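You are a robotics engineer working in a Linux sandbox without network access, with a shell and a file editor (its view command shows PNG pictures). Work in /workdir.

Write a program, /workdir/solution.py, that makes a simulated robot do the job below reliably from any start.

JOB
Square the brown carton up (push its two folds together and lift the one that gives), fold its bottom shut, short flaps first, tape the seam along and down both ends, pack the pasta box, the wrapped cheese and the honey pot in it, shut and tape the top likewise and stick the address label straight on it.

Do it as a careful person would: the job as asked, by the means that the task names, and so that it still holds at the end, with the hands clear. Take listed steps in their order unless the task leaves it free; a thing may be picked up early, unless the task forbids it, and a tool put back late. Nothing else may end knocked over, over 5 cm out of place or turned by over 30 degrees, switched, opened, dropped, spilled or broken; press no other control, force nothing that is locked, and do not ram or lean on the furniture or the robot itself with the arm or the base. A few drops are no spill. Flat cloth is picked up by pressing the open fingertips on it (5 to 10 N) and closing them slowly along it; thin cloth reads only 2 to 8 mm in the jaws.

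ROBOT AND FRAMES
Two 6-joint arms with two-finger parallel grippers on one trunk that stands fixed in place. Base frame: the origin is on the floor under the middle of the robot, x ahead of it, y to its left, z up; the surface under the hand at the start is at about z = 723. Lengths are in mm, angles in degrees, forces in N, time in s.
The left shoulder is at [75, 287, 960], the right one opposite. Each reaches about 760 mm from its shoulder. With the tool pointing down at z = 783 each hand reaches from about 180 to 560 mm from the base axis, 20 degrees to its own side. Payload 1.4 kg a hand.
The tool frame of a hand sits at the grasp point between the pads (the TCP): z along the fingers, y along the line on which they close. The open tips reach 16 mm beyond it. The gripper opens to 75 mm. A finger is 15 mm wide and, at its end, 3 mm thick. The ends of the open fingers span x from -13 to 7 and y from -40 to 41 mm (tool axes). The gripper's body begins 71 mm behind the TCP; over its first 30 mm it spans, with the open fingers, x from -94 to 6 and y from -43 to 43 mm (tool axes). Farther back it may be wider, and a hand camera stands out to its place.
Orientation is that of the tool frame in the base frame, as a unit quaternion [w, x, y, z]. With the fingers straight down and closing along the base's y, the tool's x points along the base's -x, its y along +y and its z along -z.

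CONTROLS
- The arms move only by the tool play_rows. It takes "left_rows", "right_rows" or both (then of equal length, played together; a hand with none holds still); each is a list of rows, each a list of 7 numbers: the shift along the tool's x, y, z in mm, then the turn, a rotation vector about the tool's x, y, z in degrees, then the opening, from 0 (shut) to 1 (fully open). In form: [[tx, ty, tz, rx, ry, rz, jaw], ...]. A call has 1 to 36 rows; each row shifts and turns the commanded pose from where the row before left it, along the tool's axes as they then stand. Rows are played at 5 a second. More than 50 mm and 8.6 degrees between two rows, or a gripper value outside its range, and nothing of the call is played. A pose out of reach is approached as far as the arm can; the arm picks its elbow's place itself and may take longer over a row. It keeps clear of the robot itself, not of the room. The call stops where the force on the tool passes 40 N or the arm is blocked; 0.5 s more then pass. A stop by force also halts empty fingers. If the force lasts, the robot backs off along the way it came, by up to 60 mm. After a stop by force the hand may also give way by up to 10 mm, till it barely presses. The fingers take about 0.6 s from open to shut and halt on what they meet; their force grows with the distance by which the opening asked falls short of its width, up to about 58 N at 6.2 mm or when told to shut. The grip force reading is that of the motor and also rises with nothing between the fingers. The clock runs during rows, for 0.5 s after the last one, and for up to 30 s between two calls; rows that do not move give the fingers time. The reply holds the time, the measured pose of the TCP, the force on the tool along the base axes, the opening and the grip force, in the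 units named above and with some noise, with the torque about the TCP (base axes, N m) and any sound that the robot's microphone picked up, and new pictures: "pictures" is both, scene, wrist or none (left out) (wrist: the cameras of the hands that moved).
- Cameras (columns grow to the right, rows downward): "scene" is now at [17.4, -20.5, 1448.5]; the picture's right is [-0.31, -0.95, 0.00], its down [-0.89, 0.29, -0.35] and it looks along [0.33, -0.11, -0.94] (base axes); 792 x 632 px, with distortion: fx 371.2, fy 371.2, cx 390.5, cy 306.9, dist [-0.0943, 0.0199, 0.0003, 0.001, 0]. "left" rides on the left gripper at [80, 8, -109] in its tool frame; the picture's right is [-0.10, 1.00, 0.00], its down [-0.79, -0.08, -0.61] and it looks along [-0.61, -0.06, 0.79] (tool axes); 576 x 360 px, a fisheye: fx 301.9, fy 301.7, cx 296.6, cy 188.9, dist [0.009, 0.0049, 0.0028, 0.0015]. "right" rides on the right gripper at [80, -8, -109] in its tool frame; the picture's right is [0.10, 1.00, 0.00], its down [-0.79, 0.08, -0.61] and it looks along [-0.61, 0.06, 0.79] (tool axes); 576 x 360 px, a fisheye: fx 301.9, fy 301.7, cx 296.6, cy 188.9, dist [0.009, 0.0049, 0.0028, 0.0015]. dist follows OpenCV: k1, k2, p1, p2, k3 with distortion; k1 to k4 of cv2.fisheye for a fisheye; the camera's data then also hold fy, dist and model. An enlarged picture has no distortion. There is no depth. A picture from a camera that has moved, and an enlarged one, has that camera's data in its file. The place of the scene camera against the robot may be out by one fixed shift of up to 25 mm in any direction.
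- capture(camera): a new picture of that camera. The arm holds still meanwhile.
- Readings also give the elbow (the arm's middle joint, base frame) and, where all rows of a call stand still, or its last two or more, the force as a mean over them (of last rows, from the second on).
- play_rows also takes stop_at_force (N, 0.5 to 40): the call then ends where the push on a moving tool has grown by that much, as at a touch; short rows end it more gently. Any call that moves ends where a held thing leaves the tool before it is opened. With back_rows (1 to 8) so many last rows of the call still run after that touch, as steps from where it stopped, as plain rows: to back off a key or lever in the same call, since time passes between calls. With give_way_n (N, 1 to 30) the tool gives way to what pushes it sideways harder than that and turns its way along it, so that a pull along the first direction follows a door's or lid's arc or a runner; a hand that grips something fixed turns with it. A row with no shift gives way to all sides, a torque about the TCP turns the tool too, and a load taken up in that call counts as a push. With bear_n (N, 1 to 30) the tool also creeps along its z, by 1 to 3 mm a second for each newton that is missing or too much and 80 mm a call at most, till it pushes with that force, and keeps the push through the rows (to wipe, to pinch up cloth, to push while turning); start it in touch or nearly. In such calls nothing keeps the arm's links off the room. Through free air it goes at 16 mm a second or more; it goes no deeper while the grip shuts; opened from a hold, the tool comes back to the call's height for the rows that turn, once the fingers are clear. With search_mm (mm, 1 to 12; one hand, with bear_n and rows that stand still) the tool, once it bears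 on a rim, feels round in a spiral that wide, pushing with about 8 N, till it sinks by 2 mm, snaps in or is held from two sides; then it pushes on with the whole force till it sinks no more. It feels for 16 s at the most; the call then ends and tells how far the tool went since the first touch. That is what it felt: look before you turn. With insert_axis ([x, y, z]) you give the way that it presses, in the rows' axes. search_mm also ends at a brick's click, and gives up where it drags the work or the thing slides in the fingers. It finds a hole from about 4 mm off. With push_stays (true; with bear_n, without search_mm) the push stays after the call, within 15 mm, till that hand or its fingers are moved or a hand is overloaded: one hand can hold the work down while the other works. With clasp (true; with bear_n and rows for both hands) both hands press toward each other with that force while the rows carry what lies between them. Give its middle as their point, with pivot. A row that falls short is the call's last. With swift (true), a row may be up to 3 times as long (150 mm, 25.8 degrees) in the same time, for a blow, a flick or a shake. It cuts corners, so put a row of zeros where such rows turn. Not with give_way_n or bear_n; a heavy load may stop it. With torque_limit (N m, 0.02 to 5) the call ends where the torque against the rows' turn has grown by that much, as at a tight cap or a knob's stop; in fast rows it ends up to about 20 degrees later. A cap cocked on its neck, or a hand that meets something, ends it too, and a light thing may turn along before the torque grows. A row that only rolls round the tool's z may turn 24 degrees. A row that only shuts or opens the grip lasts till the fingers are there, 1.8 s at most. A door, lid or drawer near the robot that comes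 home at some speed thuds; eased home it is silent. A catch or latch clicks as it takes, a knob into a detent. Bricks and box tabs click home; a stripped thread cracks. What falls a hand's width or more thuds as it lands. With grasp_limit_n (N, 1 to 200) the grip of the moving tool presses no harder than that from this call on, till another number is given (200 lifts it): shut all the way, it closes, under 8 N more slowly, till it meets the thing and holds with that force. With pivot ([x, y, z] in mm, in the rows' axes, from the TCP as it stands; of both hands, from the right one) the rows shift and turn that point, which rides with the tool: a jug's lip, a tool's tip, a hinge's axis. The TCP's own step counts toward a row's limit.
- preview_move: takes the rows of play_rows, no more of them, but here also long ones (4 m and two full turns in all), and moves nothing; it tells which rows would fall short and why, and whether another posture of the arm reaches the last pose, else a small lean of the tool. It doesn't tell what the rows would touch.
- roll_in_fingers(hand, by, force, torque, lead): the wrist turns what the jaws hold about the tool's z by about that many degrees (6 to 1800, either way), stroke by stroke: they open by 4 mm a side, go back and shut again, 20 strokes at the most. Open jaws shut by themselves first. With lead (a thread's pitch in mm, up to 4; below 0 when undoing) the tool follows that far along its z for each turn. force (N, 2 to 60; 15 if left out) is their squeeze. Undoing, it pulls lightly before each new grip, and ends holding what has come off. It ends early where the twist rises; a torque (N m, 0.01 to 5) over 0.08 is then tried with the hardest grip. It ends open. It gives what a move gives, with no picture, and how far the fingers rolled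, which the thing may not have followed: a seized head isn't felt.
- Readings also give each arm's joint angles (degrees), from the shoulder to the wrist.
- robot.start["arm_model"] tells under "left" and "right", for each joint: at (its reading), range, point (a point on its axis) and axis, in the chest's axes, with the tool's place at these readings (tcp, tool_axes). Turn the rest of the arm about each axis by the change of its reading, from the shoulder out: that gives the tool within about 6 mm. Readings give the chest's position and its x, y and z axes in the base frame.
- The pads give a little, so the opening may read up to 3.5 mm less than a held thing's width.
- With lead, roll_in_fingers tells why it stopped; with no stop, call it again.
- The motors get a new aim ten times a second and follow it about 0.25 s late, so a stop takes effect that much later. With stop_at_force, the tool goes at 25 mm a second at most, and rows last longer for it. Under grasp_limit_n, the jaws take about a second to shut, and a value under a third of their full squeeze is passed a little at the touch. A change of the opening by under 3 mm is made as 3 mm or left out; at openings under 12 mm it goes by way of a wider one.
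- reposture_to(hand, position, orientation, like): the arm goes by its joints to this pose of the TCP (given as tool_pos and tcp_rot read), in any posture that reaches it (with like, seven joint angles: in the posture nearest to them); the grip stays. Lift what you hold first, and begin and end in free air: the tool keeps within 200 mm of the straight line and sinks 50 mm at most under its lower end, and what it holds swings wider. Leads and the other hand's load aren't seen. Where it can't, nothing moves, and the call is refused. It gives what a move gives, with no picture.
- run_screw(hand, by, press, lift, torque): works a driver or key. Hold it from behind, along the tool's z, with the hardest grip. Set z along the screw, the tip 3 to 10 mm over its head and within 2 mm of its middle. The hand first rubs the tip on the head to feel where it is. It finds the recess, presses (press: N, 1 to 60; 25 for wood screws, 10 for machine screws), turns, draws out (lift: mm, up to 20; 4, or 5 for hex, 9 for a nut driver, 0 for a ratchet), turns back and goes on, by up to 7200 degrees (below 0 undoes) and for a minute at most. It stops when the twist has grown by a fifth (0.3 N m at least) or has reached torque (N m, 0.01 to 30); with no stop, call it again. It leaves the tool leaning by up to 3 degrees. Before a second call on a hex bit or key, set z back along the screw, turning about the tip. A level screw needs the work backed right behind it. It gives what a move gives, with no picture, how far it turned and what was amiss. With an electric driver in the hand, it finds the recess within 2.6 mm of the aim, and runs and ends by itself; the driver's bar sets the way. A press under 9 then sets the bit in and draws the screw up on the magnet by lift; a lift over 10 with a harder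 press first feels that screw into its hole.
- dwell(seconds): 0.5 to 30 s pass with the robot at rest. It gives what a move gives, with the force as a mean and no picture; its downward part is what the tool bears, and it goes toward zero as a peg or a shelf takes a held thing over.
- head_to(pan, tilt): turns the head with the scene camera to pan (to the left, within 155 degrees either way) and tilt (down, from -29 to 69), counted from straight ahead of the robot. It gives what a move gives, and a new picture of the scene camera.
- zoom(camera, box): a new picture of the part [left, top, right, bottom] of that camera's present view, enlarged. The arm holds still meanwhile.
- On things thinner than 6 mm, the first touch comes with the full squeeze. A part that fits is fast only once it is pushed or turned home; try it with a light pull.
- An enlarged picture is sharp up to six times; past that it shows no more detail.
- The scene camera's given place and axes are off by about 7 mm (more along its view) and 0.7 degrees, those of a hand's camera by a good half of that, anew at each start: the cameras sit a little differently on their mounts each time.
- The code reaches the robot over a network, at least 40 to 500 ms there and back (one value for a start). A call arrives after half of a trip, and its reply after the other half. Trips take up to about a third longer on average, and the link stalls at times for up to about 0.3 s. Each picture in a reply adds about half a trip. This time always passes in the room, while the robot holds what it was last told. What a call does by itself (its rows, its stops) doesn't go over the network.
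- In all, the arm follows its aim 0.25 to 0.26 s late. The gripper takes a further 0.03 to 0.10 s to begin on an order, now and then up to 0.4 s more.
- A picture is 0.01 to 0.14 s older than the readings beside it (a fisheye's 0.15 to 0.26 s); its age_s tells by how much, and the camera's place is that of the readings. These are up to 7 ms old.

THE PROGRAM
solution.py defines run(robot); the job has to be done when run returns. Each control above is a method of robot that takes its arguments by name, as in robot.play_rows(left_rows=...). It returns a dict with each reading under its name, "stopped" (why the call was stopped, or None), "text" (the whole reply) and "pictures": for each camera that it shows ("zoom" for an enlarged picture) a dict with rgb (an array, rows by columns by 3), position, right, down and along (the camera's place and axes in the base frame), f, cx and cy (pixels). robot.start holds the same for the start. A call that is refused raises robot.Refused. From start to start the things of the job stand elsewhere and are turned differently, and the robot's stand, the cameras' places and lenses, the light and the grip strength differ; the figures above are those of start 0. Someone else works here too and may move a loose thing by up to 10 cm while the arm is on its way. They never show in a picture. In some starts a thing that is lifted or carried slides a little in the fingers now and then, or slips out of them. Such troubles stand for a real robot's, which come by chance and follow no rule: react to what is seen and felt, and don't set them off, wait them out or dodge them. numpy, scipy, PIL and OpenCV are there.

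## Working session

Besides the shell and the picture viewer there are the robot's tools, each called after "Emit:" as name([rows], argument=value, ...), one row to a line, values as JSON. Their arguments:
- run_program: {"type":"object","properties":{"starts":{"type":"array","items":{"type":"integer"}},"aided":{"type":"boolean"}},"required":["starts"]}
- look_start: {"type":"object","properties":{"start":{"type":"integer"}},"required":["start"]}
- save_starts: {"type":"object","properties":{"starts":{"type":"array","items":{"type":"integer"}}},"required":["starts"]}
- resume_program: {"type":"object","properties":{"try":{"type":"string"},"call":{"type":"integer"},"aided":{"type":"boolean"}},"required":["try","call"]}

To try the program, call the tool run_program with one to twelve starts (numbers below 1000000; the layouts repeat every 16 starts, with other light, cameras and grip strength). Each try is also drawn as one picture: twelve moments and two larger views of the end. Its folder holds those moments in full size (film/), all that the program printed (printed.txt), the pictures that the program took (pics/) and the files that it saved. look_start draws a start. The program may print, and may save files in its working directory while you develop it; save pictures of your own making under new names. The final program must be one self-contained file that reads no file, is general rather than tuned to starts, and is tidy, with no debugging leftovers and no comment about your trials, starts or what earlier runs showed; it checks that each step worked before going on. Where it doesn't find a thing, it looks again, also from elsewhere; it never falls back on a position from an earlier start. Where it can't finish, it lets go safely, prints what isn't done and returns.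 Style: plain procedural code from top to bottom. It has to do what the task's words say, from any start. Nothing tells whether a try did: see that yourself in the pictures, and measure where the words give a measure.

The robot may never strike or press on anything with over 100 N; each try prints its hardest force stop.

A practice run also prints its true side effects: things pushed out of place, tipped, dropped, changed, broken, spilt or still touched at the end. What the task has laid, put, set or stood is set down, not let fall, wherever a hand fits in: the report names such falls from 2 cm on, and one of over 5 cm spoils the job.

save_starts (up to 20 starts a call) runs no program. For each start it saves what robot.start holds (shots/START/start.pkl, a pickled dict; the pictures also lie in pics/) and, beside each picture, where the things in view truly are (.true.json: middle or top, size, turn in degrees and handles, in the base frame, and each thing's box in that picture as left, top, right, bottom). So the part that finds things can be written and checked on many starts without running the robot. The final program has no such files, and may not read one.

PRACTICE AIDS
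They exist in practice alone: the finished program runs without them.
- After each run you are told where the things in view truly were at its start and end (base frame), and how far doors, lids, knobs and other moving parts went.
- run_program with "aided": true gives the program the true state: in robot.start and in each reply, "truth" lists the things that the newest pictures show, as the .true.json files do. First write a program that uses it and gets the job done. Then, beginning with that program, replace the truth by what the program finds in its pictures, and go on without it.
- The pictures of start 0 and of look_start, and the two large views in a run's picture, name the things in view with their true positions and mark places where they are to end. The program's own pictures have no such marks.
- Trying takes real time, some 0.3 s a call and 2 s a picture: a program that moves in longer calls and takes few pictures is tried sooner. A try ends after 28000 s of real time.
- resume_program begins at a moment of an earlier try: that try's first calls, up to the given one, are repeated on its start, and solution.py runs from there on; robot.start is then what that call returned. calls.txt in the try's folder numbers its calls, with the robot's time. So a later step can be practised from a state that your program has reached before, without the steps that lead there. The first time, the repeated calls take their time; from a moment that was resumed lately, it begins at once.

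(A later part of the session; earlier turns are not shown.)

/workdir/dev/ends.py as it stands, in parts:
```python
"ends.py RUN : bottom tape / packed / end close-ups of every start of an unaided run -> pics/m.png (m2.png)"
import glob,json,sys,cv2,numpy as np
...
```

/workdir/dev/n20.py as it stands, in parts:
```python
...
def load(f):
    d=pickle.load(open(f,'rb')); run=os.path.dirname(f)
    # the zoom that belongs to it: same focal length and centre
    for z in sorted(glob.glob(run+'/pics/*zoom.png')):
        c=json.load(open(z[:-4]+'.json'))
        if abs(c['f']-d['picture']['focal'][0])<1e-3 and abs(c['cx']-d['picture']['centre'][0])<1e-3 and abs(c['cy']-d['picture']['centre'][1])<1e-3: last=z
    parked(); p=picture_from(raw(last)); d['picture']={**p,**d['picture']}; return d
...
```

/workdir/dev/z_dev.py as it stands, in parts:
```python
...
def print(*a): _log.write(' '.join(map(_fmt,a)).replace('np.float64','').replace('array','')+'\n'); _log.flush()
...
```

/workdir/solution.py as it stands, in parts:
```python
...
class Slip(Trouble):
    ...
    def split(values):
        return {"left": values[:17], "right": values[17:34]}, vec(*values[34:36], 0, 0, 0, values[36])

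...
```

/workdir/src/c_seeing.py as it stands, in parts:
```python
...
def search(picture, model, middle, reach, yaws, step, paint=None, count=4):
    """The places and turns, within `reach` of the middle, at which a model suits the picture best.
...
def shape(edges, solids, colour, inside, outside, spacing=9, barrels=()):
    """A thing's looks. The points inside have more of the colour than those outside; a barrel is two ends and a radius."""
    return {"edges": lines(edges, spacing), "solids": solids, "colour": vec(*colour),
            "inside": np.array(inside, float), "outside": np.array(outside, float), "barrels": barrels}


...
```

Emit:
run_program(starts=[132,134,141,142,144,145,146,147,149,153,155,159])

```text
start 132: the program ran to its end; ended at 1337 s after 532 calls; force stops 0; side effects: none; picture: runs/118_start132/film.png
truly, at the start (base frame, mm): pasta box middle [370.0, 260.0, 750.0], turned -82.0 degrees; brown carton inside top [337.0, -29.0, 806.0], turned -99.0 degrees; wrapped cheese middle [320.0, 405.0, 740.0], turned -13.0 degrees; honey pot middle [408.0, -543.0, 751.0], turned -33.0 degrees; address label middle [562.0, 274.0, 795.0], turned -70.0 degrees; brown carton back bottom flap middle [267.0, -180.0, 734.0], turned to 0.0 degrees (shut 90.0, open 0.0); brown carton back wall middle [357.0, -194.0, 734.0], turned to 178.0 degrees (shut 90.0, open 0.0); brown carton front bottom flap middle [291.0, -22.0, 725.0], turned to 0.0 degrees (shut 90.0, open 0.0); brown carton left bottom flap middle [301.0, 17.0, 731.0], turned to 0.0 degrees (shut 90.0, open 0.0); brown carton left wall middle [387.0, 4.0, 731.0], turned to 2.0 degrees (shut 90.0, open 0.0); brown carton back top flap middle [447.0, -208.0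, 734.0], turned to 0.0 degrees (shut 90.0, open 0.0); brown carton front top flap middle [471.0, -50.0, 725.0], turned to 0.0 degrees (shut 90.0, open 0.0); brown carton left top flap middle [474.0, -9.0, 731.0], turned to 0.0 degrees (shut 90.0, open 0.0); red tape gun middle [398.0, -394.0, 749.0], turned 9.0 degrees; label feeder middle [586.0, 283.0, 757.0], turned -70.0 degrees
truly, at the end (base frame, mm): brown carton middle [487.0, 81.0, 775.0], turned 14.0 degrees; wrapped cheese middle [496.0, 23.0, 750.0], turned 14.0 degrees; address label middle [495.0, 43.0, 828.0], turned -76.0 degrees; red tape gun middle [398.0, -407.0, 749.0], turned 0.0 degrees; label feeder middle [586.0, 283.0, 757.0], turned -70.0 degrees
truly, parts that move: brown carton back bottom flap turns from 90 (shut) to 0 (open) degrees: 0 at the start, -2.3 to 90.6 on the way, 90 at the end; brown carton back wall turns from 90 (shut) to 0 (open) degrees: 178 at the start, 45 to 178 on the way, 88.4 at the end; brown carton front bottom flap turns from 90 (shut) to 0 (open) degrees: 0 at the start, 0 to 90.6 on the way, 90 at the end; brown carton left bottom flap turns from 90 (shut) to 0 (open) degrees: 0 at the start, -1.1 to 162.4 on the way, 89.7 at the end; brown carton left wall turns from 90 (shut) to 0 (open) degrees: 2 at the start, 2 to 135 on the way, 91.6 at the end; brown carton back top flap turns from 90 (shut) to 0 (open) degrees: 0 at the start, -50.5 to 90.3 on the way, 90.1 at the end; brown carton front top flap turns from 90 (shut) to 0 (open) degrees: 0 at the start, -48.2 to 90.4 on the way, 90.3 at the end; brown carton left top flap turns from 90 (shut) to 0 (open) degrees: 0 at the start, -3.8 to 158.5 on the way, 96.6 at the end
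The carton is packed, taped and labelled.

start 134: the program ran to its end; ended at 1593 s after 529 calls; force stops 0; side effects: none; picture: runs/118_start134/film.png
truly, at the start (base frame, mm): brown carton middle [367.0, 33.0, 725.0], turned -83.0 degrees; pasta box middle [402.0, 379.0, 750.0], turned 109.0 degrees; brown carton inside top [323.0, 27.0, 806.0], turned -83.0 degrees; wrapped cheese middle [277.0, 313.0, 740.0], turned -92.0 degrees; honey pot middle [313.0, -483.0, 751.0], turned 83.0 degrees; address label middle [539.0, 347.0, 795.0], turned -113.0 degrees; brown carton back bottom flap middle [295.0, -137.0, 734.0], turned to 0.0 degrees (shut 90.0, open 0.0); brown carton front bottom flap middle [277.0, 22.0, 725.0], turned to 0.0 degrees (shut 90.0, open 0.0); brown carton left bottom flap middle [276.0, 62.0, 731.0], turned to 0.0 degrees (shut 90.0, open 0.0); brown carton back wall middle [386.0, -126.0, 734.0], turned to 178.0 degrees (shut 90.0, open 0.0); brown carton left wall middle [362.0, 72.0, 731.0], turned to 2.0 degrees (shut 90.0, open 0.0); label feeder middle [563.0, 337.0, 757.0], turned -113.0 degrees; brown carton left top flap middle [449.0, 83.0, 731.0], turned to 0.0 degrees (shut 90.0, open 0.0); brown carton back top flap middle [477.0, -115.0, 734.0], turned to 0.0 degrees (shut 90.0, open 0.0); brown carton front top flap middle [458.0, 43.0, 725.0], turned to 0.0 degrees (shut 90.0, open 0.0); red tape gun middle [418.0, -326.0, 749.0], turned -1.0 degrees
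truly, at the end (base frame, mm): brown carton middle [495.0, 129.0, 775.0], turned 9.0 degrees; wrapped cheese middle [504.0, 71.0, 750.0], turned -171.0 degrees; address label middle [508.0, 98.0, 828.0], turned -78.0 degrees; red tape gun middle [427.0, -325.0, 749.0], turned -2.0 degrees; label feeder middle [563.0, 337.0, 757.0], turned -113.0 degrees
truly, parts that move: brown carton back bottom flap turns from 90 (shut) to 0 (open) degrees: 0 at the start, -5 to 90.5 on the way, 90 at the end; brown carton front bottom flap turns from 90 (shut) to 0 (open) degrees: 0 at the start, -1.5 to 90.5 on the way, 90 at the end; brown carton left bottom flap turns from 90 (shut) to 0 (open) degrees: 0 at the start, 0 to 162.1 on the way, 89.7 at the end; brown carton back wall turns from 90 (shut) to 0 (open) degrees: 178 at the start, 45 to 178 on the way, 92.4 at the end; brown carton left wall turns from 90 (shut) to 0 (open) degrees: 2 at the start, 2 to 135 on the way, 87.6 at the end; brown carton left top flap turns from 90 (shut) to 0 (open) degrees: 0 at the start, -3.5 to 158.8 on the way, 96.8 at the end; brown carton back top flap turns from 90 (shut) to 0 (open) degrees: 0 at the start, -49 to 90.3 on the way, 90.1 at the end; brown carton front top flap turns from 90 (shut) to 0 (open) degrees: 0 at the start, -51.6 to 90.4 on the way, 90.3 at the end
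Trouble while packing it: the left hand has lost its hold.
The carton is packed, taped and labelled.

start 141: the program ran to its end; ended at 1317 s after 510 calls; force stops 0; side effects: none; picture: runs/118_start141/film.png
truly, at the start (base frame, mm): brown carton middle [455.0, 65.0, 725.0], turned -90.0 degrees; pasta box middle [471.0, 286.0, 750.0], turned 88.0 degrees; brown carton inside top [410.0, 65.0, 806.0], turned -90.0 degrees; wrapped cheese middle [341.0, 289.0, 740.0], turned 23.0 degrees; honey pot middle [375.0, -431.0, 751.0], turned 39.0 degrees; address label middle [580.0, 300.0, 795.0], turned -90.0 degrees; brown carton back bottom flap middle [364.0, -95.0, 734.0], turned to 0.0 degrees (shut 90.0, open 0.0); brown carton front bottom flap middle [364.0, 65.0, 725.0], turned to 0.0 degrees (shut 90.0, open 0.0); brown carton back wall middle [455.0, -95.0, 734.0], turned to 178.0 degrees (shut 90.0, open 0.0); brown carton left bottom flap middle [368.0, 105.0, 731.0], turned to 0.0 degrees (shut 90.0, open 0.0); brown carton left wall middle [455.0, 105.0, 731.0], turned to 2.0 degrees (shut 90.0, open 0.0); brown carton back top flap middle [546.0, -95.0, 734.0], turned to 0.0 degrees (shut 90.0, open 0.0); brown carton front top flap middle [546.0, 65.0, 725.0], turned to 0.0 degrees (shut 90.0, open 0.0); red tape gun middle [458.0, -320.0, 749.0], turned 0.0 degrees; brown carton left top flap middle [542.0, 105.0, 731.0], turned to 0.0 degrees (shut 90.0, open 0.0)
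truly, at the end (base frame, mm): brown carton middle [496.0, 132.0, 775.0], turned 16.0 degrees; wrapped cheese middle [512.0, 70.0, 750.0], turned 16.0 degrees; address label middle [510.0, 90.0, 828.0], turned -74.0 degrees; red tape gun middle [464.0, -323.0, 749.0], turned -1.0 degrees; label feeder middle [606.0, 300.0, 757.0], turned -90.0 degrees
truly, parts that move: brown carton back bottom flap turns from 90 (shut) to 0 (open) degrees: 0 at the start, -5.4 to 90.7 on the way, 90 at the end; brown carton front bottom flap turns from 90 (shut) to 0 (open) degrees: 0 at the start, 0 to 90.7 on the way, 90 at the end; brown carton back wall turns from 90 (shut) to 0 (open) degrees: 178 at the start, 45 to 178 on the way, 91.5 at the end; brown carton left bottom flap turns from 90 (shut) to 0 (open) degrees: 0 at the start, 0 to 161 on the way, 89.7 at the end; brown carton left wall turns from 90 (shut) to 0 (open) degrees: 2 at the start, 2 to 135 on the way, 88.5 at the end; brown carton back top flap turns from 90 (shut) to 0 (open) degrees: 0 at the start, -50 to 90.3 on the way, 90.2 at the end; brown carton front top flap turns from 90 (shut) to 0 (open) degrees: 0 at the start, -52 to 90.6 on the way, 90.3 at the end; brown carton left top flap turns from 90 (shut) to 0 (open) degrees: 0 at the start, -2.9 to 163.3 on the way, 99.6 at the end
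The carton is packed, taped and labelled.

start 142: the program ran to its end; ended at 1414 s after 550 calls; force stops 0; side effects: none; picture: runs/118_start142/film.png
truly, at the start (base frame, mm): brown carton middle [405.0, 65.0, 725.0], turned -90.0 degrees; pasta box middle [424.0, 338.0, 750.0], turned 160.0 degrees; brown carton inside top [360.0, 65.0, 806.0], turned -90.0 degrees; wrapped cheese middle [283.0, 407.0, 740.0], turned 38.0 degrees; honey pot middle [325.0, -448.0, 751.0], turned -25.0 degrees; address label middle [530.0, 300.0, 795.0], turned -90.0 degrees; brown carton back bottom flap middle [314.0, -95.0, 734.0], turned to 0.0 degrees (shut 90.0, open 0.0); brown carton front bottom flap middle [314.0, 65.0, 725.0], turned to 0.0 degrees (shut 90.0, open 0.0); brown carton back wall middle [405.0, -95.0, 734.0], turned to 178.0 degrees (shut 90.0, open 0.0); brown carton left bottom flap middle [318.0, 105.0, 731.0], turned to 0.0 degrees (shut 90.0, open 0.0); brown carton left wall middle [405.0, 105.0, 731.0], turned to 2.0 degrees (shut 90.0, open 0.0); label feeder middle [556.0, 300.0, 757.0], turned -90.0 degrees; brown carton back top flap middle [496.0, -95.0, 734.0], turned to 0.0 degrees (shut 90.0, open 0.0); brown carton front top flap middle [496.0, 65.0, 725.0], turned to 0.0 degrees (shut 90.0, open 0.0); brown carton left top flap middle [492.0, 105.0, 731.0], turned to 0.0 degrees (shut 90.0, open 0.0); red tape gun middle [408.0, -320.0, 749.0], turned 0.0 degrees
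truly, at the end (base frame, mm): brown carton middle [503.0, 137.0, 775.0], turned 16.0 degrees; wrapped cheese middle [514.0, 77.0, 750.0], turned 16.0 degrees; address label middle [515.0, 98.0, 828.0], turned -74.0 degrees; red tape gun middle [411.0, -322.0, 749.0], turned -1.0 degrees; label feeder middle [556.0, 300.0, 757.0], turned -90.0 degrees
truly, parts that move: brown carton back bottom flap turns from 90 (shut) to 0 (open) degrees: 0 at the start, -2.9 to 90.7 on the way, 90 at the end; brown carton front bottom flap turns from 90 (shut) to 0 (open) degrees: 0 at the start, 0 to 90.9 on the way, 90 at the end; brown carton back wall turns from 90 (shut) to 0 (open) degrees: 178 at the start, 45 to 178 on the way, 89.4 at the end; brown carton left bottom flap turns from 90 (shut) to 0 (open) degrees: 0 at the start, -0.1 to 162 on the way, 89.7 at the end; brown carton left wall turns from 90 (shut) to 0 (open) degrees: 2 at the start, 2 to 135 on the way, 90.6 at the end; brown carton back top flap turns from 90 (shut) to 0 (open) degrees: 0 at the start, -51.6 to 90.3 on the way, 90.1 at the end; brown carton front top flap turns from 90 (shut) to 0 (open) degrees: 0 at the start, -50.7 to 90.5 on the way, 90.3 at the end; brown carton left top flap turns from 90 (shut) to 0 (open) degrees: 0 at the start, -4.3 to 160.6 on the way, 97.8 at the end
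The carton is packed, taped and labelled.

start 144: the program ran to its end; ended at 1524 s after 560 calls; force stops 0; side effects: parcel cheese was dropped, not set down; wrapped cheese was let fall 24 cm into its place; picture: runs/118_start144/film.png
truly, at the start (base frame, mm): brown carton middle [355.0, -35.0, 725.0], turned -90.0 degrees; pasta box middle [340.0, 210.0, 750.0], turned -87.0 degrees; brown carton inside top [310.0, -35.0, 806.0], turned -90.0 degrees; wrapped cheese middle [230.0, 200.0, 740.0], turned -147.0 degrees; honey pot middle [317.0, -559.0, 751.0], turned -86.0 degrees; address label middle [480.0, 200.0, 795.0], turned -90.0 degrees; brown carton left bottom flap middle [268.0, 5.0, 731.0], turned to 0.0 degrees (shut 90.0, open 0.0); brown carton left wall middle [355.0, 5.0, 731.0], turned to 2.0 degrees (shut 90.0, open 0.0); brown carton back bottom flap middle [264.0, -195.0, 734.0], turned to 0.0 degrees (shut 90.0, open 0.0); brown carton back wall middle [355.0, -195.0, 734.0], turned to 178.0 degrees (shut 90.0, open 0.0); label feeder middle [506.0, 200.0, 757.0], turned -90.0 degrees; brown carton front bottom flap middle [264.0, -35.0, 725.0], turned to 0.0 degrees (shut 90.0, open 0.0); brown carton left top flap middle [442.0, 5.0, 731.0], turned to 0.0 degrees (shut 90.0, open 0.0); brown carton back top flap middle [446.0, -195.0, 734.0], turned to 0.0 degrees (shut 90.0, open 0.0); brown carton front top flap middle [446.0, -35.0, 725.0], turned to 0.0 degrees (shut 90.0, open 0.0); red tape gun middle [358.0, -420.0, 749.0], turned 0.0 degrees
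truly, at the end (base frame, mm): brown carton middle [501.0, 74.0, 776.0], turned 14.0 degrees; wrapped cheese middle [535.0, 36.0, 749.0], turned 38.0 degrees; address label middle [511.0, 34.0, 829.0], turned -77.0 degrees; red tape gun middle [359.0, -420.0, 749.0], turned -1.0 degrees; carton leaflet middle [651.0, -426.0, 853.0], turned -91.0 degrees
truly, parts that move: brown carton left bottom flap turns from 90 (shut) to 0 (open) degrees: 0 at the start, 0 to 163.7 on the way, 95.2 at the end; brown carton left wall turns from 90 (shut) to 0 (open) degrees: 2 at the start, 2 to 135 on the way, 90.4 at the end; brown carton back bottom flap turns from 90 (shut) to 0 (open) degrees: 0 at the start, -3.8 to 91 on the way, 90 at the end; brown carton back wall turns from 90 (shut) to 0 (open) degrees: 178 at the start, 45 to 178 on the way, 89.6 at the end; brown carton front bottom flap turns from 90 (shut) to 0 (open) degrees: 0 at the start, 0 to 91 on the way, 90 at the end; brown carton left top flap turns from 90 (shut) to 0 (open) degrees: 0 at the start, 0 to 159.1 on the way, 96.6 at the end; brown carton back top flap turns from 90 (shut) to 0 (open) degrees: 0 at the start, -50.9 to 90.3 on the way, 90.1 at the end; brown carton front top flap turns from 90 (shut) to 0 (open) degrees: 0 at the start, -51.2 to 90.5 on the way, 90.3 at the end
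Trouble while packing it: the left hand has lost its hold.
Trouble while packing it: the left hand has lost its hold.
Trouble while packing it: the left hand has lost its hold.
The carton is packed, taped and labelled.

start 145: the program ran to its end; ended at 1577 s after 574 calls; force stops 0; side effects: none; picture: runs/118_start145/film.png
truly, at the start (base frame, mm): brown carton middle [347.0, -33.0, 725.0], turned -71.0 degrees; pasta box middle [466.0, 378.0, 750.0], turned -25.0 degrees; brown carton inside top [305.0, -48.0, 806.0], turned -71.0 degrees; wrapped cheese middle [313.0, 285.0, 740.0], turned -74.0 degrees; honey pot middle [277.0, -519.0, 751.0], turned 102.0 degrees; address label middle [634.0, 184.0, 795.0], turned -87.0 degrees; brown carton front bottom flap middle [261.0, -63.0, 725.0], turned to 0.0 degrees (shut 90.0, open 0.0); brown carton left bottom flap middle [251.0, -24.0, 731.0], turned to 0.0 degrees (shut 90.0, open 0.0); brown carton left wall middle [334.0, 5.0, 731.0], turned to 2.0 degrees (shut 90.0, open 0.0); brown carton back bottom flap middle [314.0, -214.0, 734.0], turned to 0.0 degrees (shut 90.0, open 0.0); brown carton back wall middle [400.0, -184.0, 734.0], turned to 178.0 degrees (shut 90.0, open 0.0); brown carton front top flap middle [433.0, -3.0, 725.0], turned to 0.0 degrees (shut 90.0, open 0.0); brown carton left top flap middle [416.0, 34.0, 731.0], turned to 0.0 degrees (shut 90.0, open 0.0); brown carton back top flap middle [486.0, -154.0, 734.0], turned to 0.0 degrees (shut 90.0, open 0.0); red tape gun middle [406.0, -376.0, 749.0], turned 0.0 degrees; label feeder middle [660.0, 185.0, 757.0], turned -87.0 degrees
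truly, at the end (base frame, mm): brown carton middle [490.0, 74.0, 775.0], turned 14.0 degrees; wrapped cheese middle [503.0, 14.0, 750.0], turned 13.0 degrees; address label middle [501.0, 38.0, 828.0], turned -80.0 degrees; red tape gun middle [407.0, -377.0, 749.0], turned -1.0 degrees
truly, parts that move: brown carton front bottom flap turns from 90 (shut) to 0 (open) degrees: 0 at the start, 0 to 90.9 on the way, 90 at the end; brown carton left bottom flap turns from 90 (shut) to 0 (open) degrees: 0 at the start, 0 to 161.8 on the way, 89.7 at the end; brown carton left wall turns from 90 (shut) to 0 (open) degrees: 2 at the start, 2 to 135 on the way, 89.9 at the end; brown carton back bottom flap turns from 90 (shut) to 0 (open) degrees: 0 at the start, -6.5 to 90.8 on the way, 90 at the end; brown carton back wall turns from 90 (shut) to 0 (open) degrees: 178 at the start, 45 to 178 on the way, 90.1 at the end; brown carton front top flap turns from 90 (shut) to 0 (open) degrees: 0 at the start, -50.1 to 90.4 on the way, 90.3 at the end; brown carton left top flap turns from 90 (shut) to 0 (open) degrees: 0 at the start, -3.1 to 161.2 on the way, 98.3 at the end; brown carton back top flap turns from 90 (shut) to 0 (open) degrees: 0 at the start, -51.9 to 90.3 on the way, 90.1 at the end
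Trouble while taping its top: the right hand has lost its hold.
The carton is packed, taped and labelled.

start 146: the program ran to its end; ended at 1365 s after 525 calls; force stops 0; side effects: none; picture: runs/118_start146/film.png
truly, at the start (base frame, mm): pasta box middle [483.0, 317.0, 750.0], turned 14.0 degrees; brown carton inside top [503.0, 112.0, 806.0], turned -116.0 degrees; wrapped cheese middle [380.0, 429.0, 740.0], turned -72.0 degrees; honey pot middle [539.0, -402.0, 751.0], turned 1.0 degrees; address label middle [729.0, 291.0, 795.0], turned -79.0 degrees; brown carton back bottom flap middle [392.0, -12.0, 734.0], turned to 0.0 degrees (shut 90.0, open 0.0); brown carton right bottom flap middle [378.0, -50.0, 728.0], turned to -0.0 degrees (shut 90.0, open 0.0); brown carton back wall middle [474.0, -52.0, 734.0], turned to 178.0 degrees (shut 90.0, open 0.0); brown carton left bottom flap middle [482.0, 166.0, 731.0], turned to 0.0 degrees (shut 90.0, open 0.0); brown carton front bottom flap middle [461.0, 132.0, 725.0], turned to 0.0 degrees (shut 90.0, open 0.0); brown carton back top flap middle [556.0, -91.0, 734.0], turned to 0.0 degrees (shut 90.0, open 0.0); brown carton left wall middle [561.0, 128.0, 731.0], turned to 2.0 degrees (shut 90.0, open 0.0); brown carton front top flap middle [626.0, 53.0, 725.0], turned to 0.0 degrees (shut 90.0, open 0.0); red tape gun middle [519.0, -293.0, 749.0], turned -1.0 degrees; brown carton left top flap middle [639.0, 90.0, 731.0], turned to 0.0 degrees (shut 90.0, open 0.0)
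truly, at the end (base frame, mm): brown carton middle [489.0, 128.0, 775.0], turned 15.0 degrees; wrapped cheese middle [504.0, 68.0, 750.0], turned 15.0 degrees; address label middle [499.0, 89.0, 828.0], turned -77.0 degrees; red tape gun middle [519.0, -296.0, 749.0], turned -1.0 degrees
truly, parts that move: brown carton back bottom flap turns from 90 (shut) to 0 (open) degrees: 0 at the start, -4.9 to 90.8 on the way, 90 at the end; brown carton right bottom flap turns from 90 (shut) to 0 (open) degrees: -0 at the start, -0 to 163.3 on the way, 89.7 at the end; brown carton back wall turns from 90 (shut) to 0 (open) degrees: 178 at the start, 45 to 178 on the way, 90.8 at the end; brown carton left bottom flap turns from 90 (shut) to 0 (open) degrees: 0 at the start, 0 to 161.2 on the way, 89.7 at the end; brown carton front bottom flap turns from 90 (shut) to 0 (open) degrees: 0 at the start, 0 to 90.8 on the way, 90 at the end; brown carton back top flap turns from 90 (shut) to 0 (open) degrees: 0 at the start, -51.7 to 90.3 on the way, 90.2 at the end; brown carton left wall turns from 90 (shut) to 0 (open) degrees: 2 at the start, 2 to 135 on the way, 89.2 at the end; brown carton front top flap turns from 90 (shut) to 0 (open) degrees: 0 at the start, -51.5 to 90.7 on the way, 90.3 at the end
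The carton is packed, taped and labelled.

start 147: the program ran to its end; ended at 1425 s after 553 calls; force stops 0; side effects: none; picture: runs/118_start147/film.png
truly, at the start (base frame, mm): pasta box middle [571.0, 416.0, 750.0], turned 106.0 degrees; brown carton inside top [462.0, 145.0, 806.0], turned -100.0 degrees; wrapped cheese middle [368.0, 443.0, 740.0], turned 52.0 degrees; honey pot middle [415.0, -389.0, 751.0], turned -172.0 degrees; address label middle [760.0, 306.0, 795.0], turned -84.0 degrees; brown carton back bottom flap middle [388.0, -4.0, 734.0], turned to 0.0 degrees (shut 90.0, open 0.0); brown carton left bottom flap middle [428.0, 192.0, 731.0], turned to 0.0 degrees (shut 90.0, open 0.0); brown carton back wall middle [478.0, -20.0, 734.0], turned to 178.0 degrees (shut 90.0, open 0.0); brown carton front bottom flap middle [417.0, 153.0, 725.0], turned to 0.0 degrees (shut 90.0, open 0.0); brown carton left wall middle [514.0, 176.0, 731.0], turned to 2.0 degrees (shut 90.0, open 0.0); brown carton back top flap middle [568.0, -37.0, 734.0], turned to 0.0 degrees (shut 90.0, open 0.0); brown carton left top flap middle [600.0, 161.0, 731.0], turned to 0.0 degrees (shut 90.0, open 0.0); red tape gun middle [524.0, -251.0, 749.0], turned -4.0 degrees; brown carton front top flap middle [596.0, 121.0, 725.0], turned to 0.0 degrees (shut 90.0, open 0.0)
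truly, at the end (base frame, mm): brown carton middle [499.0, 141.0, 775.0], turned 17.0 degrees; wrapped cheese middle [513.0, 83.0, 750.0], turned 17.0 degrees; address label middle [513.0, 103.0, 828.0], turned -74.0 degrees; red tape gun middle [527.0, -250.0, 749.0], turned -4.0 degrees
truly, parts that move: brown carton back bottom flap turns from 90 (shut) to 0 (open) degrees: 0 at the start, -4.8 to 90.8 on the way, 90 at the end; brown carton left bottom flap turns from 90 (shut) to 0 (open) degrees: 0 at the start, 0 to 164 on the way, 89.7 at the end; brown carton back wall turns from 90 (shut) to 0 (open) degrees: 178 at the start, 45 to 178 on the way, 90.7 at the end; brown carton front bottom flap turns from 90 (shut) to 0 (open) degrees: 0 at the start, 0 to 90.9 on the way, 90 at the end; brown carton left wall turns from 90 (shut) to 0 (open) degrees: 2 at the start, 2 to 135 on the way, 89.3 at the end; brown carton back top flap turns from 90 (shut) to 0 (open) degrees: 0 at the start, -47.1 to 90.3 on the way, 90.2 at the end; brown carton left top flap turns from 90 (shut) to 0 (open) degrees: 0 at the start, -2.4 to 163.8 on the way, 99.9 at the end; brown carton front top flap turns from 90 (shut) to 0 (open) degrees: 0 at the start, -50.1 to 90.8 on the way, 90.3 at the end
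The carton is packed, taped and labelled.

start 149: the program ran to its end; ended at 1355 s after 524 calls; force stops 0; side effects: none; picture: runs/118_start149/film.png
truly, at the start (base frame, mm): brown carton middle [347.0, 25.0, 725.0], turned -69.0 degrees; pasta box middle [386.0, 385.0, 750.0], turned -60.0 degrees; brown carton inside top [306.0, 9.0, 806.0], turned -69.0 degrees; wrapped cheese middle [281.0, 316.0, 740.0], turned -72.0 degrees; honey pot middle [280.0, -481.0, 751.0], turned 53.0 degrees; address label middle [569.0, 311.0, 795.0], turned -81.0 degrees; brown carton left top flap middle [414.0, 94.0, 731.0], turned to 0.0 degrees (shut 90.0, open 0.0); brown carton left wall middle [333.0, 62.0, 731.0], turned to 2.0 degrees (shut 90.0, open 0.0); brown carton front top flap middle [432.0, 58.0, 725.0], turned to 0.0 degrees (shut 90.0, open 0.0); brown carton front bottom flap middle [262.0, -8.0, 725.0], turned to 0.0 degrees (shut 90.0, open 0.0); brown carton left bottom flap middle [251.0, 30.0, 731.0], turned to 0.0 degrees (shut 90.0, open 0.0); brown carton back bottom flap middle [321.0, -157.0, 734.0], turned to 0.0 degrees (shut 90.0, open 0.0); brown carton back wall middle [406.0, -124.0, 734.0], turned to 178.0 degrees (shut 90.0, open 0.0); label feeder middle [595.0, 315.0, 757.0], turned -81.0 degrees; brown carton back top flap middle [491.0, -91.0, 734.0], turned to 0.0 degrees (shut 90.0, open 0.0); red tape gun middle [411.0, -343.0, 749.0], turned -4.0 degrees
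truly, at the end (base frame, mm): brown carton middle [485.0, 132.0, 775.0], turned 17.0 degrees; wrapped cheese middle [500.0, 72.0, 750.0], turned 17.0 degrees; address label middle [499.0, 93.0, 828.0], turned -74.0 degrees; red tape gun middle [419.0, -347.0, 749.0], turned -4.0 degrees; label feeder middle [595.0, 315.0, 757.0], turned -81.0 degrees
truly, parts that move: brown carton left top flap turns from 90 (shut) to 0 (open) degrees: 0 at the start, -3.8 to 162 on the way, 98.9 at the end; brown carton left wall turns from 90 (shut) to 0 (open) degrees: 2 at the start, 2 to 135 on the way, 88.6 at the end; brown carton front top flap turns from 90 (shut) to 0 (open) degrees: 0 at the start, -51.9 to 90.6 on the way, 90.3 at the end; brown carton front bottom flap turns from 90 (shut) to 0 (open) degrees: 0 at the start, 0 to 90.7 on the way, 90 at the end; brown carton left bottom flap turns from 90 (shut) to 0 (open) degrees: 0 at the start, -1 to 160.4 on the way, 89.7 at the end; brown carton back bottom flap turns from 90 (shut) to 0 (open) degrees: 0 at the start, -4.8 to 90.6 on the way, 90 at the end; brown carton back wall turns from 90 (shut) to 0 (open) degrees: 178 at the start, 45 to 178 on the way, 91.4 at the end; brown carton back top flap turns from 90 (shut) to 0 (open) degrees: 0 at the start, -46.1 to 90.3 on the way, 90.2 at the end
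The carton is packed, taped and labelled.

start 153: the program ran to its end; ended at 1327 s after 517 calls; force stops 0; side effects: none; picture: runs/118_start153/film.png
truly, at the start (base frame, mm): brown carton middle [466.0, 163.0, 725.0], turned -81.0 degrees; pasta box middle [534.0, 461.0, 750.0], turned 21.0 degrees; brown carton inside top [422.0, 156.0, 806.0], turned -81.0 degrees; wrapped cheese middle [392.0, 469.0, 740.0], turned 20.0 degrees; honey pot middle [387.0, -392.0, 751.0], turned -165.0 degrees; address label middle [647.0, 389.0, 795.0], turned -94.0 degrees; brown carton back bottom flap middle [401.0, -10.0, 734.0], turned to 0.0 degrees (shut 90.0, open 0.0); brown carton left bottom flap middle [373.0, 188.0, 731.0], turned to 0.0 degrees (shut 90.0, open 0.0); brown carton left wall middle [459.0, 202.0, 731.0], turned to 2.0 degrees (shut 90.0, open 0.0); brown carton front bottom flap middle [376.0, 148.0, 725.0], turned to 0.0 degrees (shut 90.0, open 0.0); brown carton back wall middle [492.0, 5.0, 734.0], turned to 178.0 degrees (shut 90.0, open 0.0); brown carton left top flap middle [546.0, 217.0, 731.0], turned to 0.0 degrees (shut 90.0, open 0.0); brown carton front top flap middle [556.0, 178.0, 725.0], turned to 0.0 degrees (shut 90.0, open 0.0); label feeder middle [673.0, 388.0, 757.0], turned -94.0 degrees; brown carton back top flap middle [582.0, 20.0, 734.0], turned to 0.0 degrees (shut 90.0, open 0.0); red tape gun middle [528.0, -228.0, 749.0], turned 1.0 degrees
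truly, at the end (base frame, mm): brown carton middle [496.0, 130.0, 775.0], turned 15.0 degrees; wrapped cheese middle [510.0, 71.0, 750.0], turned 15.0 degrees; address label middle [507.0, 90.0, 828.0], turned -75.0 degrees; label feeder middle [673.0, 388.0, 757.0], turned -94.0 degrees
truly, parts that move: brown carton back bottom flap turns from 90 (shut) to 0 (open) degrees: 0 at the start, -4.5 to 90.9 on the way, 90 at the end; brown carton left bottom flap turns from 90 (shut) to 0 (open) degrees: 0 at the start, -0.3 to 161.1 on the way, 89.7 at the end; brown carton left wall turns from 90 (shut) to 0 (open) degrees: 2 at the start, 2 to 135 on the way, 89.1 at the end; brown carton front bottom flap turns from 90 (shut) to 0 (open) degrees: 0 at the start, 0 to 90.8 on the way, 90 at the end; brown carton back wall turns from 90 (shut) to 0 (open) degrees: 178 at the start, 45 to 178 on the way, 90.9 at the end; brown carton left top flap turns from 90 (shut) to 0 (open) degrees: 0 at the start, -0.9 to 160.8 on the way, 98.1 at the end; brown carton front top flap turns from 90 (shut) to 0 (open) degrees: 0 at the start, -51.6 to 90.7 on the way, 90.3 at the end; brown carton back top flap turns from 90 (shut) to 0 (open) degrees: 0 at the start, -50.9 to 90.3 on the way, 90.1 at the end
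The carton is packed, taped and labelled.

start 155: the program ran to its end; ended at 1443 s after 513 calls; force stops 0; side effects: none; picture: runs/118_start155/film.png
truly, at the start (base frame, mm): brown carton middle [423.0, 155.0, 725.0], turned -75.0 degrees; pasta box middle [380.0, 426.0, 750.0], turned 135.0 degrees; brown carton inside top [380.0, 144.0, 806.0], turned -75.0 degrees; wrapped cheese middle [404.0, 553.0, 740.0], turned 29.0 degrees; honey pot middle [355.0, -373.0, 751.0], turned -99.0 degrees; address label middle [521.0, 421.0, 795.0], turned -115.0 degrees; brown carton back bottom flap middle [376.0, -23.0, 734.0], turned to 0.0 degrees (shut 90.0, open 0.0); brown carton front bottom flap middle [334.0, 131.0, 725.0], turned to 0.0 degrees (shut 90.0, open 0.0); brown carton left bottom flap middle [328.0, 171.0, 731.0], turned to 0.0 degrees (shut 90.0, open 0.0); brown carton back wall middle [464.0, 1.0, 734.0], turned to 178.0 degrees (shut 90.0, open 0.0); brown carton left wall middle [412.0, 194.0, 731.0], turned to 2.0 degrees (shut 90.0, open 0.0); red tape gun middle [400.0, -229.0, 749.0], turned 3.0 degrees; brown carton back top flap middle [552.0, 24.0, 734.0], turned to 0.0 degrees (shut 90.0, open 0.0); brown carton front top flap middle [511.0, 179.0, 725.0], turned to 0.0 degrees (shut 90.0, open 0.0); brown carton left top flap middle [497.0, 216.0, 731.0], turned to 0.0 degrees (shut 90.0, open 0.0); label feeder middle [545.0, 410.0, 757.0], turned -115.0 degrees
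truly, at the end (base frame, mm): brown carton middle [487.0, 145.0, 775.0], turned 17.0 degrees; wrapped cheese middle [500.0, 86.0, 750.0], turned 16.0 degrees; address label middle [495.0, 107.0, 828.0], turned -73.0 degrees; label feeder middle [545.0, 410.0, 757.0], turned -115.0 degrees; red tape gun middle [402.0, -229.0, 749.0], turned 2.0 degrees
truly, parts that move: brown carton back bottom flap turns from 90 (shut) to 0 (open) degrees: 0 at the start, -5.3 to 90.9 on the way, 90 at the end; brown carton front bottom flap turns from 90 (shut) to 0 (open) degrees: 0 at the start, 0 to 91 on the way, 90 at the end; brown carton left bottom flap turns from 90 (shut) to 0 (open) degrees: 0 at the start, -1.1 to 164 on the way, 89.7 at the end; brown carton back wall turns from 90 (shut) to 0 (open) degrees: 178 at the start, 45 to 178 on the way, 89.8 at the end; brown carton left wall turns from 90 (shut) to 0 (open) degrees: 2 at the start, 2 to 135 on the way, 90.2 at the end; brown carton back top flap turns from 90 (shut) to 0 (open) degrees: 0 at the start, -49.3 to 90.3 on the way, 90.1 at the end; brown carton front top flap turns from 90 (shut) to 0 (open) degrees: 0 at the start, -51.6 to 90.7 on the way, 90.3 at the end; brown carton left top flap turns from 90 (shut) to 0 (open) degrees: 0 at the start, -6.4 to 162.2 on the way, 99 at the end
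The carton is packed, taped and labelled.

start 159: the program ran to its end; ended at 1362 s after 505 calls; force stops 0; side effects: none; picture: runs/118_start159/film.png
truly, at the start (base frame, mm): brown carton middle [434.0, 109.0, 725.0], turned -98.0 degrees; pasta box middle [294.0, 333.0, 750.0], turned 56.0 degrees; brown carton inside top [389.0, 115.0, 806.0], turned -98.0 degrees; wrapped cheese middle [317.0, 467.0, 740.0], turned -90.0 degrees; honey pot middle [435.0, -445.0, 751.0], turned 113.0 degrees; address label middle [511.0, 359.0, 795.0], turned -82.0 degrees; brown carton back bottom flap middle [322.0, -37.0, 734.0], turned to 0.0 degrees (shut 90.0, open 0.0); brown carton back wall middle [412.0, -49.0, 734.0], turned to 178.0 degrees (shut 90.0, open 0.0); brown carton front bottom flap middle [343.0, 121.0, 725.0], turned to 0.0 degrees (shut 90.0, open 0.0); label feeder middle [537.0, 363.0, 757.0], turned -82.0 degrees; brown carton left bottom flap middle [352.0, 160.0, 731.0], turned to 0.0 degrees (shut 90.0, open 0.0); brown carton back top flap middle [503.0, -62.0, 734.0], turned to 0.0 degrees (shut 90.0, open 0.0); brown carton left wall middle [439.0, 149.0, 731.0], turned to 2.0 degrees (shut 90.0, open 0.0); brown carton front top flap middle [524.0, 97.0, 725.0], turned to 0.0 degrees (shut 90.0, open 0.0); red tape gun middle [429.0, -296.0, 749.0], turned -1.0 degrees; brown carton left top flap middle [526.0, 137.0, 731.0], turned to 0.0 degrees (shut 90.0, open 0.0)
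truly, at the end (base frame, mm): brown carton middle [485.0, 134.0, 775.0], turned 18.0 degrees; wrapped cheese middle [503.0, 75.0, 750.0], turned -162.0 degrees; address label middle [498.0, 96.0, 828.0], turned -72.0 degrees; red tape gun middle [429.0, -298.0, 749.0], turned -1.0 degrees; label feeder middle [537.0, 363.0, 757.0], turned -82.0 degrees
truly, parts that move: brown carton back bottom flap turns from 90 (shut) to 0 (open) degrees: 0 at the start, -4.2 to 90.8 on the way, 90 at the end; brown carton back wall turns from 90 (shut) to 0 (open) degrees: 178 at the start, 45.9 to 178 on the way, 90 at the end; brown carton front bottom flap turns from 90 (shut) to 0 (open) degrees: 0 at the start, 0 to 90.9 on the way, 90 at the end; brown carton left bottom flap turns from 90 (shut) to 0 (open) degrees: 0 at the start, 0 to 161.1 on the way, 89.7 at the end; brown carton back top flap turns from 90 (shut) to 0 (open) degrees: 0 at the start, -51 to 90.3 on the way, 90.1 at the end; brown carton left wall turns from 90 (shut) to 0 (open) degrees: 2 at the start, 2 to 134.1 on the way, 90 at the end; brown carton front top flap turns from 90 (shut) to 0 (open) degrees: 0 at the start, -50.6 to 90.6 on the way, 90.3 at the end; brown carton left top flap turns from 90 (shut) to 0 (open) degrees: 0 at the start, -3.4 to 161.7 on the way, 98.7 at the end
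The carton is packed, taped and labelled.
```

```bash
cd /workdir && cp solution.py solution_118.py; rm -rf src_118; cp -r src src_118; cat > dev/seq.py <<'E'
import glob,json,sys
for d in sys.argv[1:]:
    o=[]
    for f in sorted(glob.glob(f'/workdir/runs/{d}/pics/*.json')):
        n=f.split('/')[-1][:-5]
        if 280<int(n[:3])<480:
            c=json.load(open(f)); o.append(n[:5]+(':%d'%c['f'] if 'zoom' in n else ''))
    print(d,' '.join(o))
E
python3 dev/seq.py 118_start144 117_start128 118_start134; grep -h "grasp wrapped\|nudge" runs/1[01]*_start{0,16,32,48,64,80,96,112}/log.txt 2>/dev/null | cut -c1-100; grep -c "lost its hold" runs/1[01]*_start{0,16,32,48,64,80,96,112}/log.txt 2>/dev/null
```

```text
118_start144 287_z:803 291_z:800 301_z:810 305_z:808 312_z:808 313_z:556 314_z:1817 317_l 319_l 325_z:808 336_z:808 337_z:1735 343_z:556 344_z:1827 346_l 351_z:556 352_z:1839 354_l 358_z:556 359_z:1863 361_l 365_l 377_z:808 378_z:808 379_z:1694 380_z:556 381_z:1875 383_l 386_l 398_z:810 399_z:808 400_z:1694 401_z:556 402_z:2109 405_l 407_l 420_z:810 421_z:807 422_z:1684 423_z:662 424_z:2109 425_s 426_z:593 427_z:2632 428_s 430_r 434_r 440_z:807 450_z:807 451_z:1804 454_z:807 466_z:807 470_z:807
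117_start128 283_z:828 287_z:833 297_z:841 301_z:838 309_z:838 310_z:584 311_z:1909 314_l 317_l 320_z:584 321_z:2004 323_l 329_l 337_z:838 348_z:838 349_z:1791 356_z:584 357_z:1941 359_l 364_z:584 365_z:1950 368_l 372_z:584 373_z:1992 375_l 380_l 395_z:838 396_z:839 397_z:1769 398_z:584 399_z:1954 401_l 404_l 409_z:839 419_z:839 420_z:1769 421_z:679 422_z:2195 424_r 428_r 434_z:839 445_z:839 446_z:1871 448_z:839 460_z:839 463_z:839 478_z:839
118_start134 288_z:807 291_z:814 303_z:823 307_z:820 314_z:820 315_z:579 316_z:1910 319_l 322_l 333_z:820 334_z:820 335_z:1765 336_z:579 337_z:1910 340_l 343_l 349_z:820 360_z:820 361_z:1765 367_z:579 368_z:1931 370_l 372_l 378_z:820 387_z:820 388_z:1713 389_z:698 390_z:2229 392_r 396_r 403_z:820 416_z:820 417_z:1822 420_z:820 433_z:820 437_z:820 453_z:820 468_z:820 469_z:884 470_z:1105 472_r 477_r 479_r
  grasp wrapped cheese 32.4 -5 -24 -1.5
  nudge (3, 35) 6.4
  grasp wrapped cheese 31.1 -5 -8 6.4
  grasp wrapped cheese 32.6 -5 -24 0.5
  nudge (3, 35) 4.1
  grasp wrapped cheese 27.9 -5 -16 0.8
  nudge (3, 35) 3.2
  grasp wrapped cheese 24.0 -5 -8 1.2
  nudge (0, 35) 0.0
  grasp wrapped cheese 24.3 -5 -8 2.8
  grasp wrapped cheese 24.3 10 0 12.8
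  grasp wrapped cheese 33.3 -5 -24 -0.5
  nudge (3, 35) 3.5
  grasp wrapped cheese 27.1 -5 -16 -0.5
  nudge (3, 35) 3.3
  grasp wrapped cheese 20.7 -5 0 -0.9
  nudge (0, 35) 2.4
  grasp wrapped cheese 32.9 -5 -24 -0.5
  nudge (3, 35) 3.9
  grasp wrapped cheese 26.2 -5 -16 -1.3
  nudge (3, 35) 3.7
  grasp wrapped cheese 19.0 -5 0 -1.0
  nudge (0, 35) 1.4
runs/102_start0/log.txt:0
runs/113_start0/log.txt:0
runs/114_start0/log.txt:0
runs/103_start16/log.txt:0
runs/104_start32/log.txt:4
runs/107_start48/log.txt:0
runs/108_start48/log.txt:0
runs/109_start64/log.txt:0
runs/115_start96/log.txt:0
runs/116_start112/log.txt:0
```

```bash
cd /workdir && python3 - <<'E'
import cv2,numpy as np
def g(d,n):
    import glob
    f=glob.glob(f'runs/{d}/pics/{n}_*.png')[0]; im=cv2.imread(f); im=cv2.resize(im,(int(im.shape[1]*240/im.shape[0]),240),interpolation=cv2.INTER_AREA)
    im=(255*np.clip(im/np.percentile(im,99),0,1)**0.8).astype(np.uint8)
    o=np.zeros((240,384,3),np.uint8); o[:,:im.shape[1]]=im[:,:384]; cv2.putText(o,d[-3:]+' '+str(n),(3,14),0,0.5,(0,255,255)); return o
L=[g('118_start144',n) for n in (344,352,359,365,381,386,402,407,422)]+[g('117_start128',n) for n in (373,380,399)]
cv2.imwrite('pics/m.png',np.vstack([np.hstack(L[i:i+4]) for i in range(0,12,4)]))
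E
sed -n '359,412p' runs/118_start144/calls.txt | awk '{printf "%s:%s:%s ",$1,$2,substr($4,1,4)}'; grep -A3 -B1 "lost its hold" runs/104_start32/log.txt | grep -v fail | cut -c1-200 | head -8
```

```text
359:988.6:play 360:988.8:capt 361:991.0:play 362:994.8:play 363:998.1:play 364:1006.7:play 365:1012.5:play 366:1014.8:dwel 367:1016.5:play 368:1018.2:play 369:1021.0:play 370:1021.9:repo 371:1024.8:play 372:1025.0:zoom 373:1027.2:zoom 374:1029.1:zoom 375:1029.6:zoom 376:1030.1:zoom 377:1031.9:head 378:1032.3:zoom 379:1032.8:zoom 380:1034.6:head 381:1038.8:play 382:1039.0:capt 383:1041.1:play 384:1042.7:play 385:1044.2:play 386:1044.5:capt 387:1046.8:play 388:1050.7:play 389:1053.9:play 390:1061.9:play 391:1063.9:play 392:1064.1:zoom 393:1067.7:play 394:1069.2:play 395:1070.7:play 396:1073.3:play 397:1075.2:play 398:1076.3:play 399:1078.1:play 400:1082.0:play 401:1087.1:play 402:1087.3:zoom 403:1089.1:zoom 404:1094.3:play 405:1094.5:zoom 406:1096.8:play 407:1098.4:play 408:1100.1:play 409:1101.9:play 410:1103.8:play 411:1105.5:play 412:1107.3:play   TEXT 758 stopped in row 6 (left hand): the held thing left the tool; the commanded pose is now the measured one
RETRY pack 759 the left hand has lost its hold
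Trouble while pack: the left hand has lost its hold.
  carton #766 [408. -22. 776.] yaw 9 sh -0 [ -2.  -1. -22. -31.] 0.78 0.78 c1.00 | [403. -20. 776.] yaw 10 wall 90 B 99 90 90 90 T 1 -1 -23 -27
  carton #767 [408. -22. 776.] yaw 10 sh -0 [ -2.  -1. -23. -30.] 0.78 0.78 c1.00 | [403. -20. 776.] yaw 10 wall 90 B 99 90 90 90 T 1 -1 -23 -27
  inside wrapped cheese [-14.9 -12.7 -43. ] 0.7 0.44 0.02 82 ('true', ([-121.,  201.,  -36.]), 14, 0)
--
  TEXT 924 stopped in row 7 (right hand): the held thing left the tool; the commanded pose is now the measured one
```

View /workdir/pics/m.png

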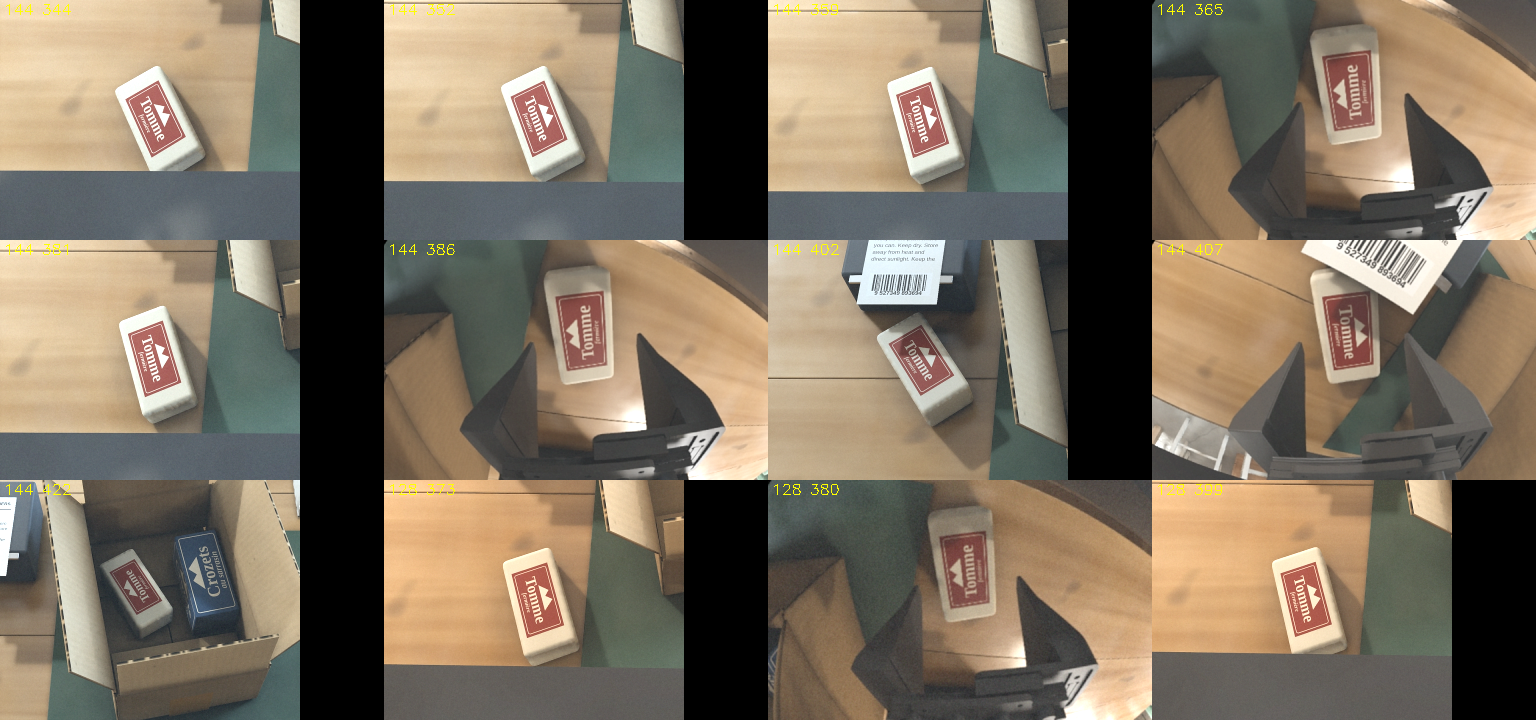

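```bash
cd /workdir && python3 - <<'E'
import glob,re
for d in sorted(glob.glob('runs/1[01][2-9]_start*')):
    try: L=open(d+'/log.txt').read().split('\n')
    except: continue
    for i,l in enumerate(L):
        if 'grasp wrapped' in l:
            blk=[]
            for m in L[i+1:i+16]:
                if m.startswith('  grasp') or 'inside' in m or 'RETRY' in m: blk.append(m); break
                blk.append(m)
            g=[m for m in blk if m.startswith('  grip')]
            if not g: continue
            h=[re.sub(r'\s+',' ',' '.join(re.search(r'in hand (\[.*?\]).*tilt (\S+) \[.*?\] (\S+)',m).groups())).replace('.]',']').replace('. ',' ') for m in blk if m.startswith('  held') and 'tilt' in m]
            lost='LOST' if any('held thing left' in m for m in blk) else ''
            if lost or int(d.split('start')[1])%16==0 or d.startswith('runs/116'):
                print(d[5:].replace('_start',':'),' '.join(l.split()[3:]),'|',re.sub(r'\s+',' ',g[0].split('|')[0][11:]),'|','; '.join(h[:1]+h[2:3]),lost)
E
```

```text
104:32 24.0 -5 -8 1.2 |  52.4 [-0. -0. -2.] 7.7  |  LOST
104:32 24.3 -5 -8 2.8 |  0.0 [-0. 0. -1.] 0.1  |  
104:32 24.3 10 0 12.8 |  50.0 [ 1. 2. -0.] 6.4  | [ 7 3 12] 0 50.0; [ 9 3 14] 1 50.0 
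109:64 20.7 -5 0 -0.9 |  50.4 [-1. -1. -1.] 10.7  | [-1 1 13] 2 50.0; [ 2 -1 13] 10 50.0 
113:5 -72.7 10 0 28.4 |  50.1 [-0. -0. -1.] 5.5  |  LOST
116:112 19.0 -5 0 -1.0 |  50.7 [-1. 1. -0.] 5.0  | [-2 1 16] 4 49.9; [ 3 1 18] 12 49.9 
116:113 -73.9 10 0 37.7 |  49.9 [-0. 0. 1.] 6.5  | [ 3 -8 14] 0 49.9; [10 2 15] 0 49.9 
116:114 -71.6 10 0 26.6 |  49.9 [ 0. -1. -0.] 5.5  | [-1 0 13] 0 49.9; [ 3 -1 12] 0 49.9 
116:116 -13.0 10 0 19.3 |  50.2 [1. 1. 0.] 6.3  | [13 -2 12] 0 50.2; [10 3 13] 1 50.2 
116:117 -72.2 10 0 28.2 |  49.9 [ 1. -1. -1.] 5.5  |  LOST
116:117 -71.9 10 0 29.3 |  49.9 [ 0. -1. -1.] 8.0  | [ 4 1 12] 0 49.9; [ 1 3 14] 0 49.9 
116:119 15.4 -5 0 7.0 |  50.0 [-0. 0. -1.] 10.3  | [-7 -3 12] 0 50.0; [-8 -2 13] 8 50.0 
116:120 4.9 10 0 40.5 |  49.8 [ 0. 1. -0.] 9.1  | [13 3 12] 0 49.8; [12 6 11] 0 49.8 
116:122 -36.7 10 0 32.2 |  50.0 [ 2. -0. -1.] 9.7  | [10 -4 11] 0 50.0; [ 7 3 12] 0 50.0 
116:123 28.3 10 0 22.6 |  50.0 [ 0. 0. -0.] 9.7  | [ 6 5 13] 0 50.0; [ 4 5 12] 0 50.0 
116:125 23.0 10 0 30.7 |  50.2 [-1. 0. 0.] 5.6  | [ 8 1 14] 0 49.9; [ 8 -1 13] 0 49.9 
116:126 37.3 10 0 9.4 |  50.0 [-1. 0. 0.] 6.2  | [ 3 2 15] 0 50.0; [-1 4 15] 0 50.0 
116:127 89.8 10 0 48.5 |  49.9 [-0. 2. -0.] 5.4  | [ 5 0 12] 0 49.9; [ 8 0 11] 1 49.9 
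```

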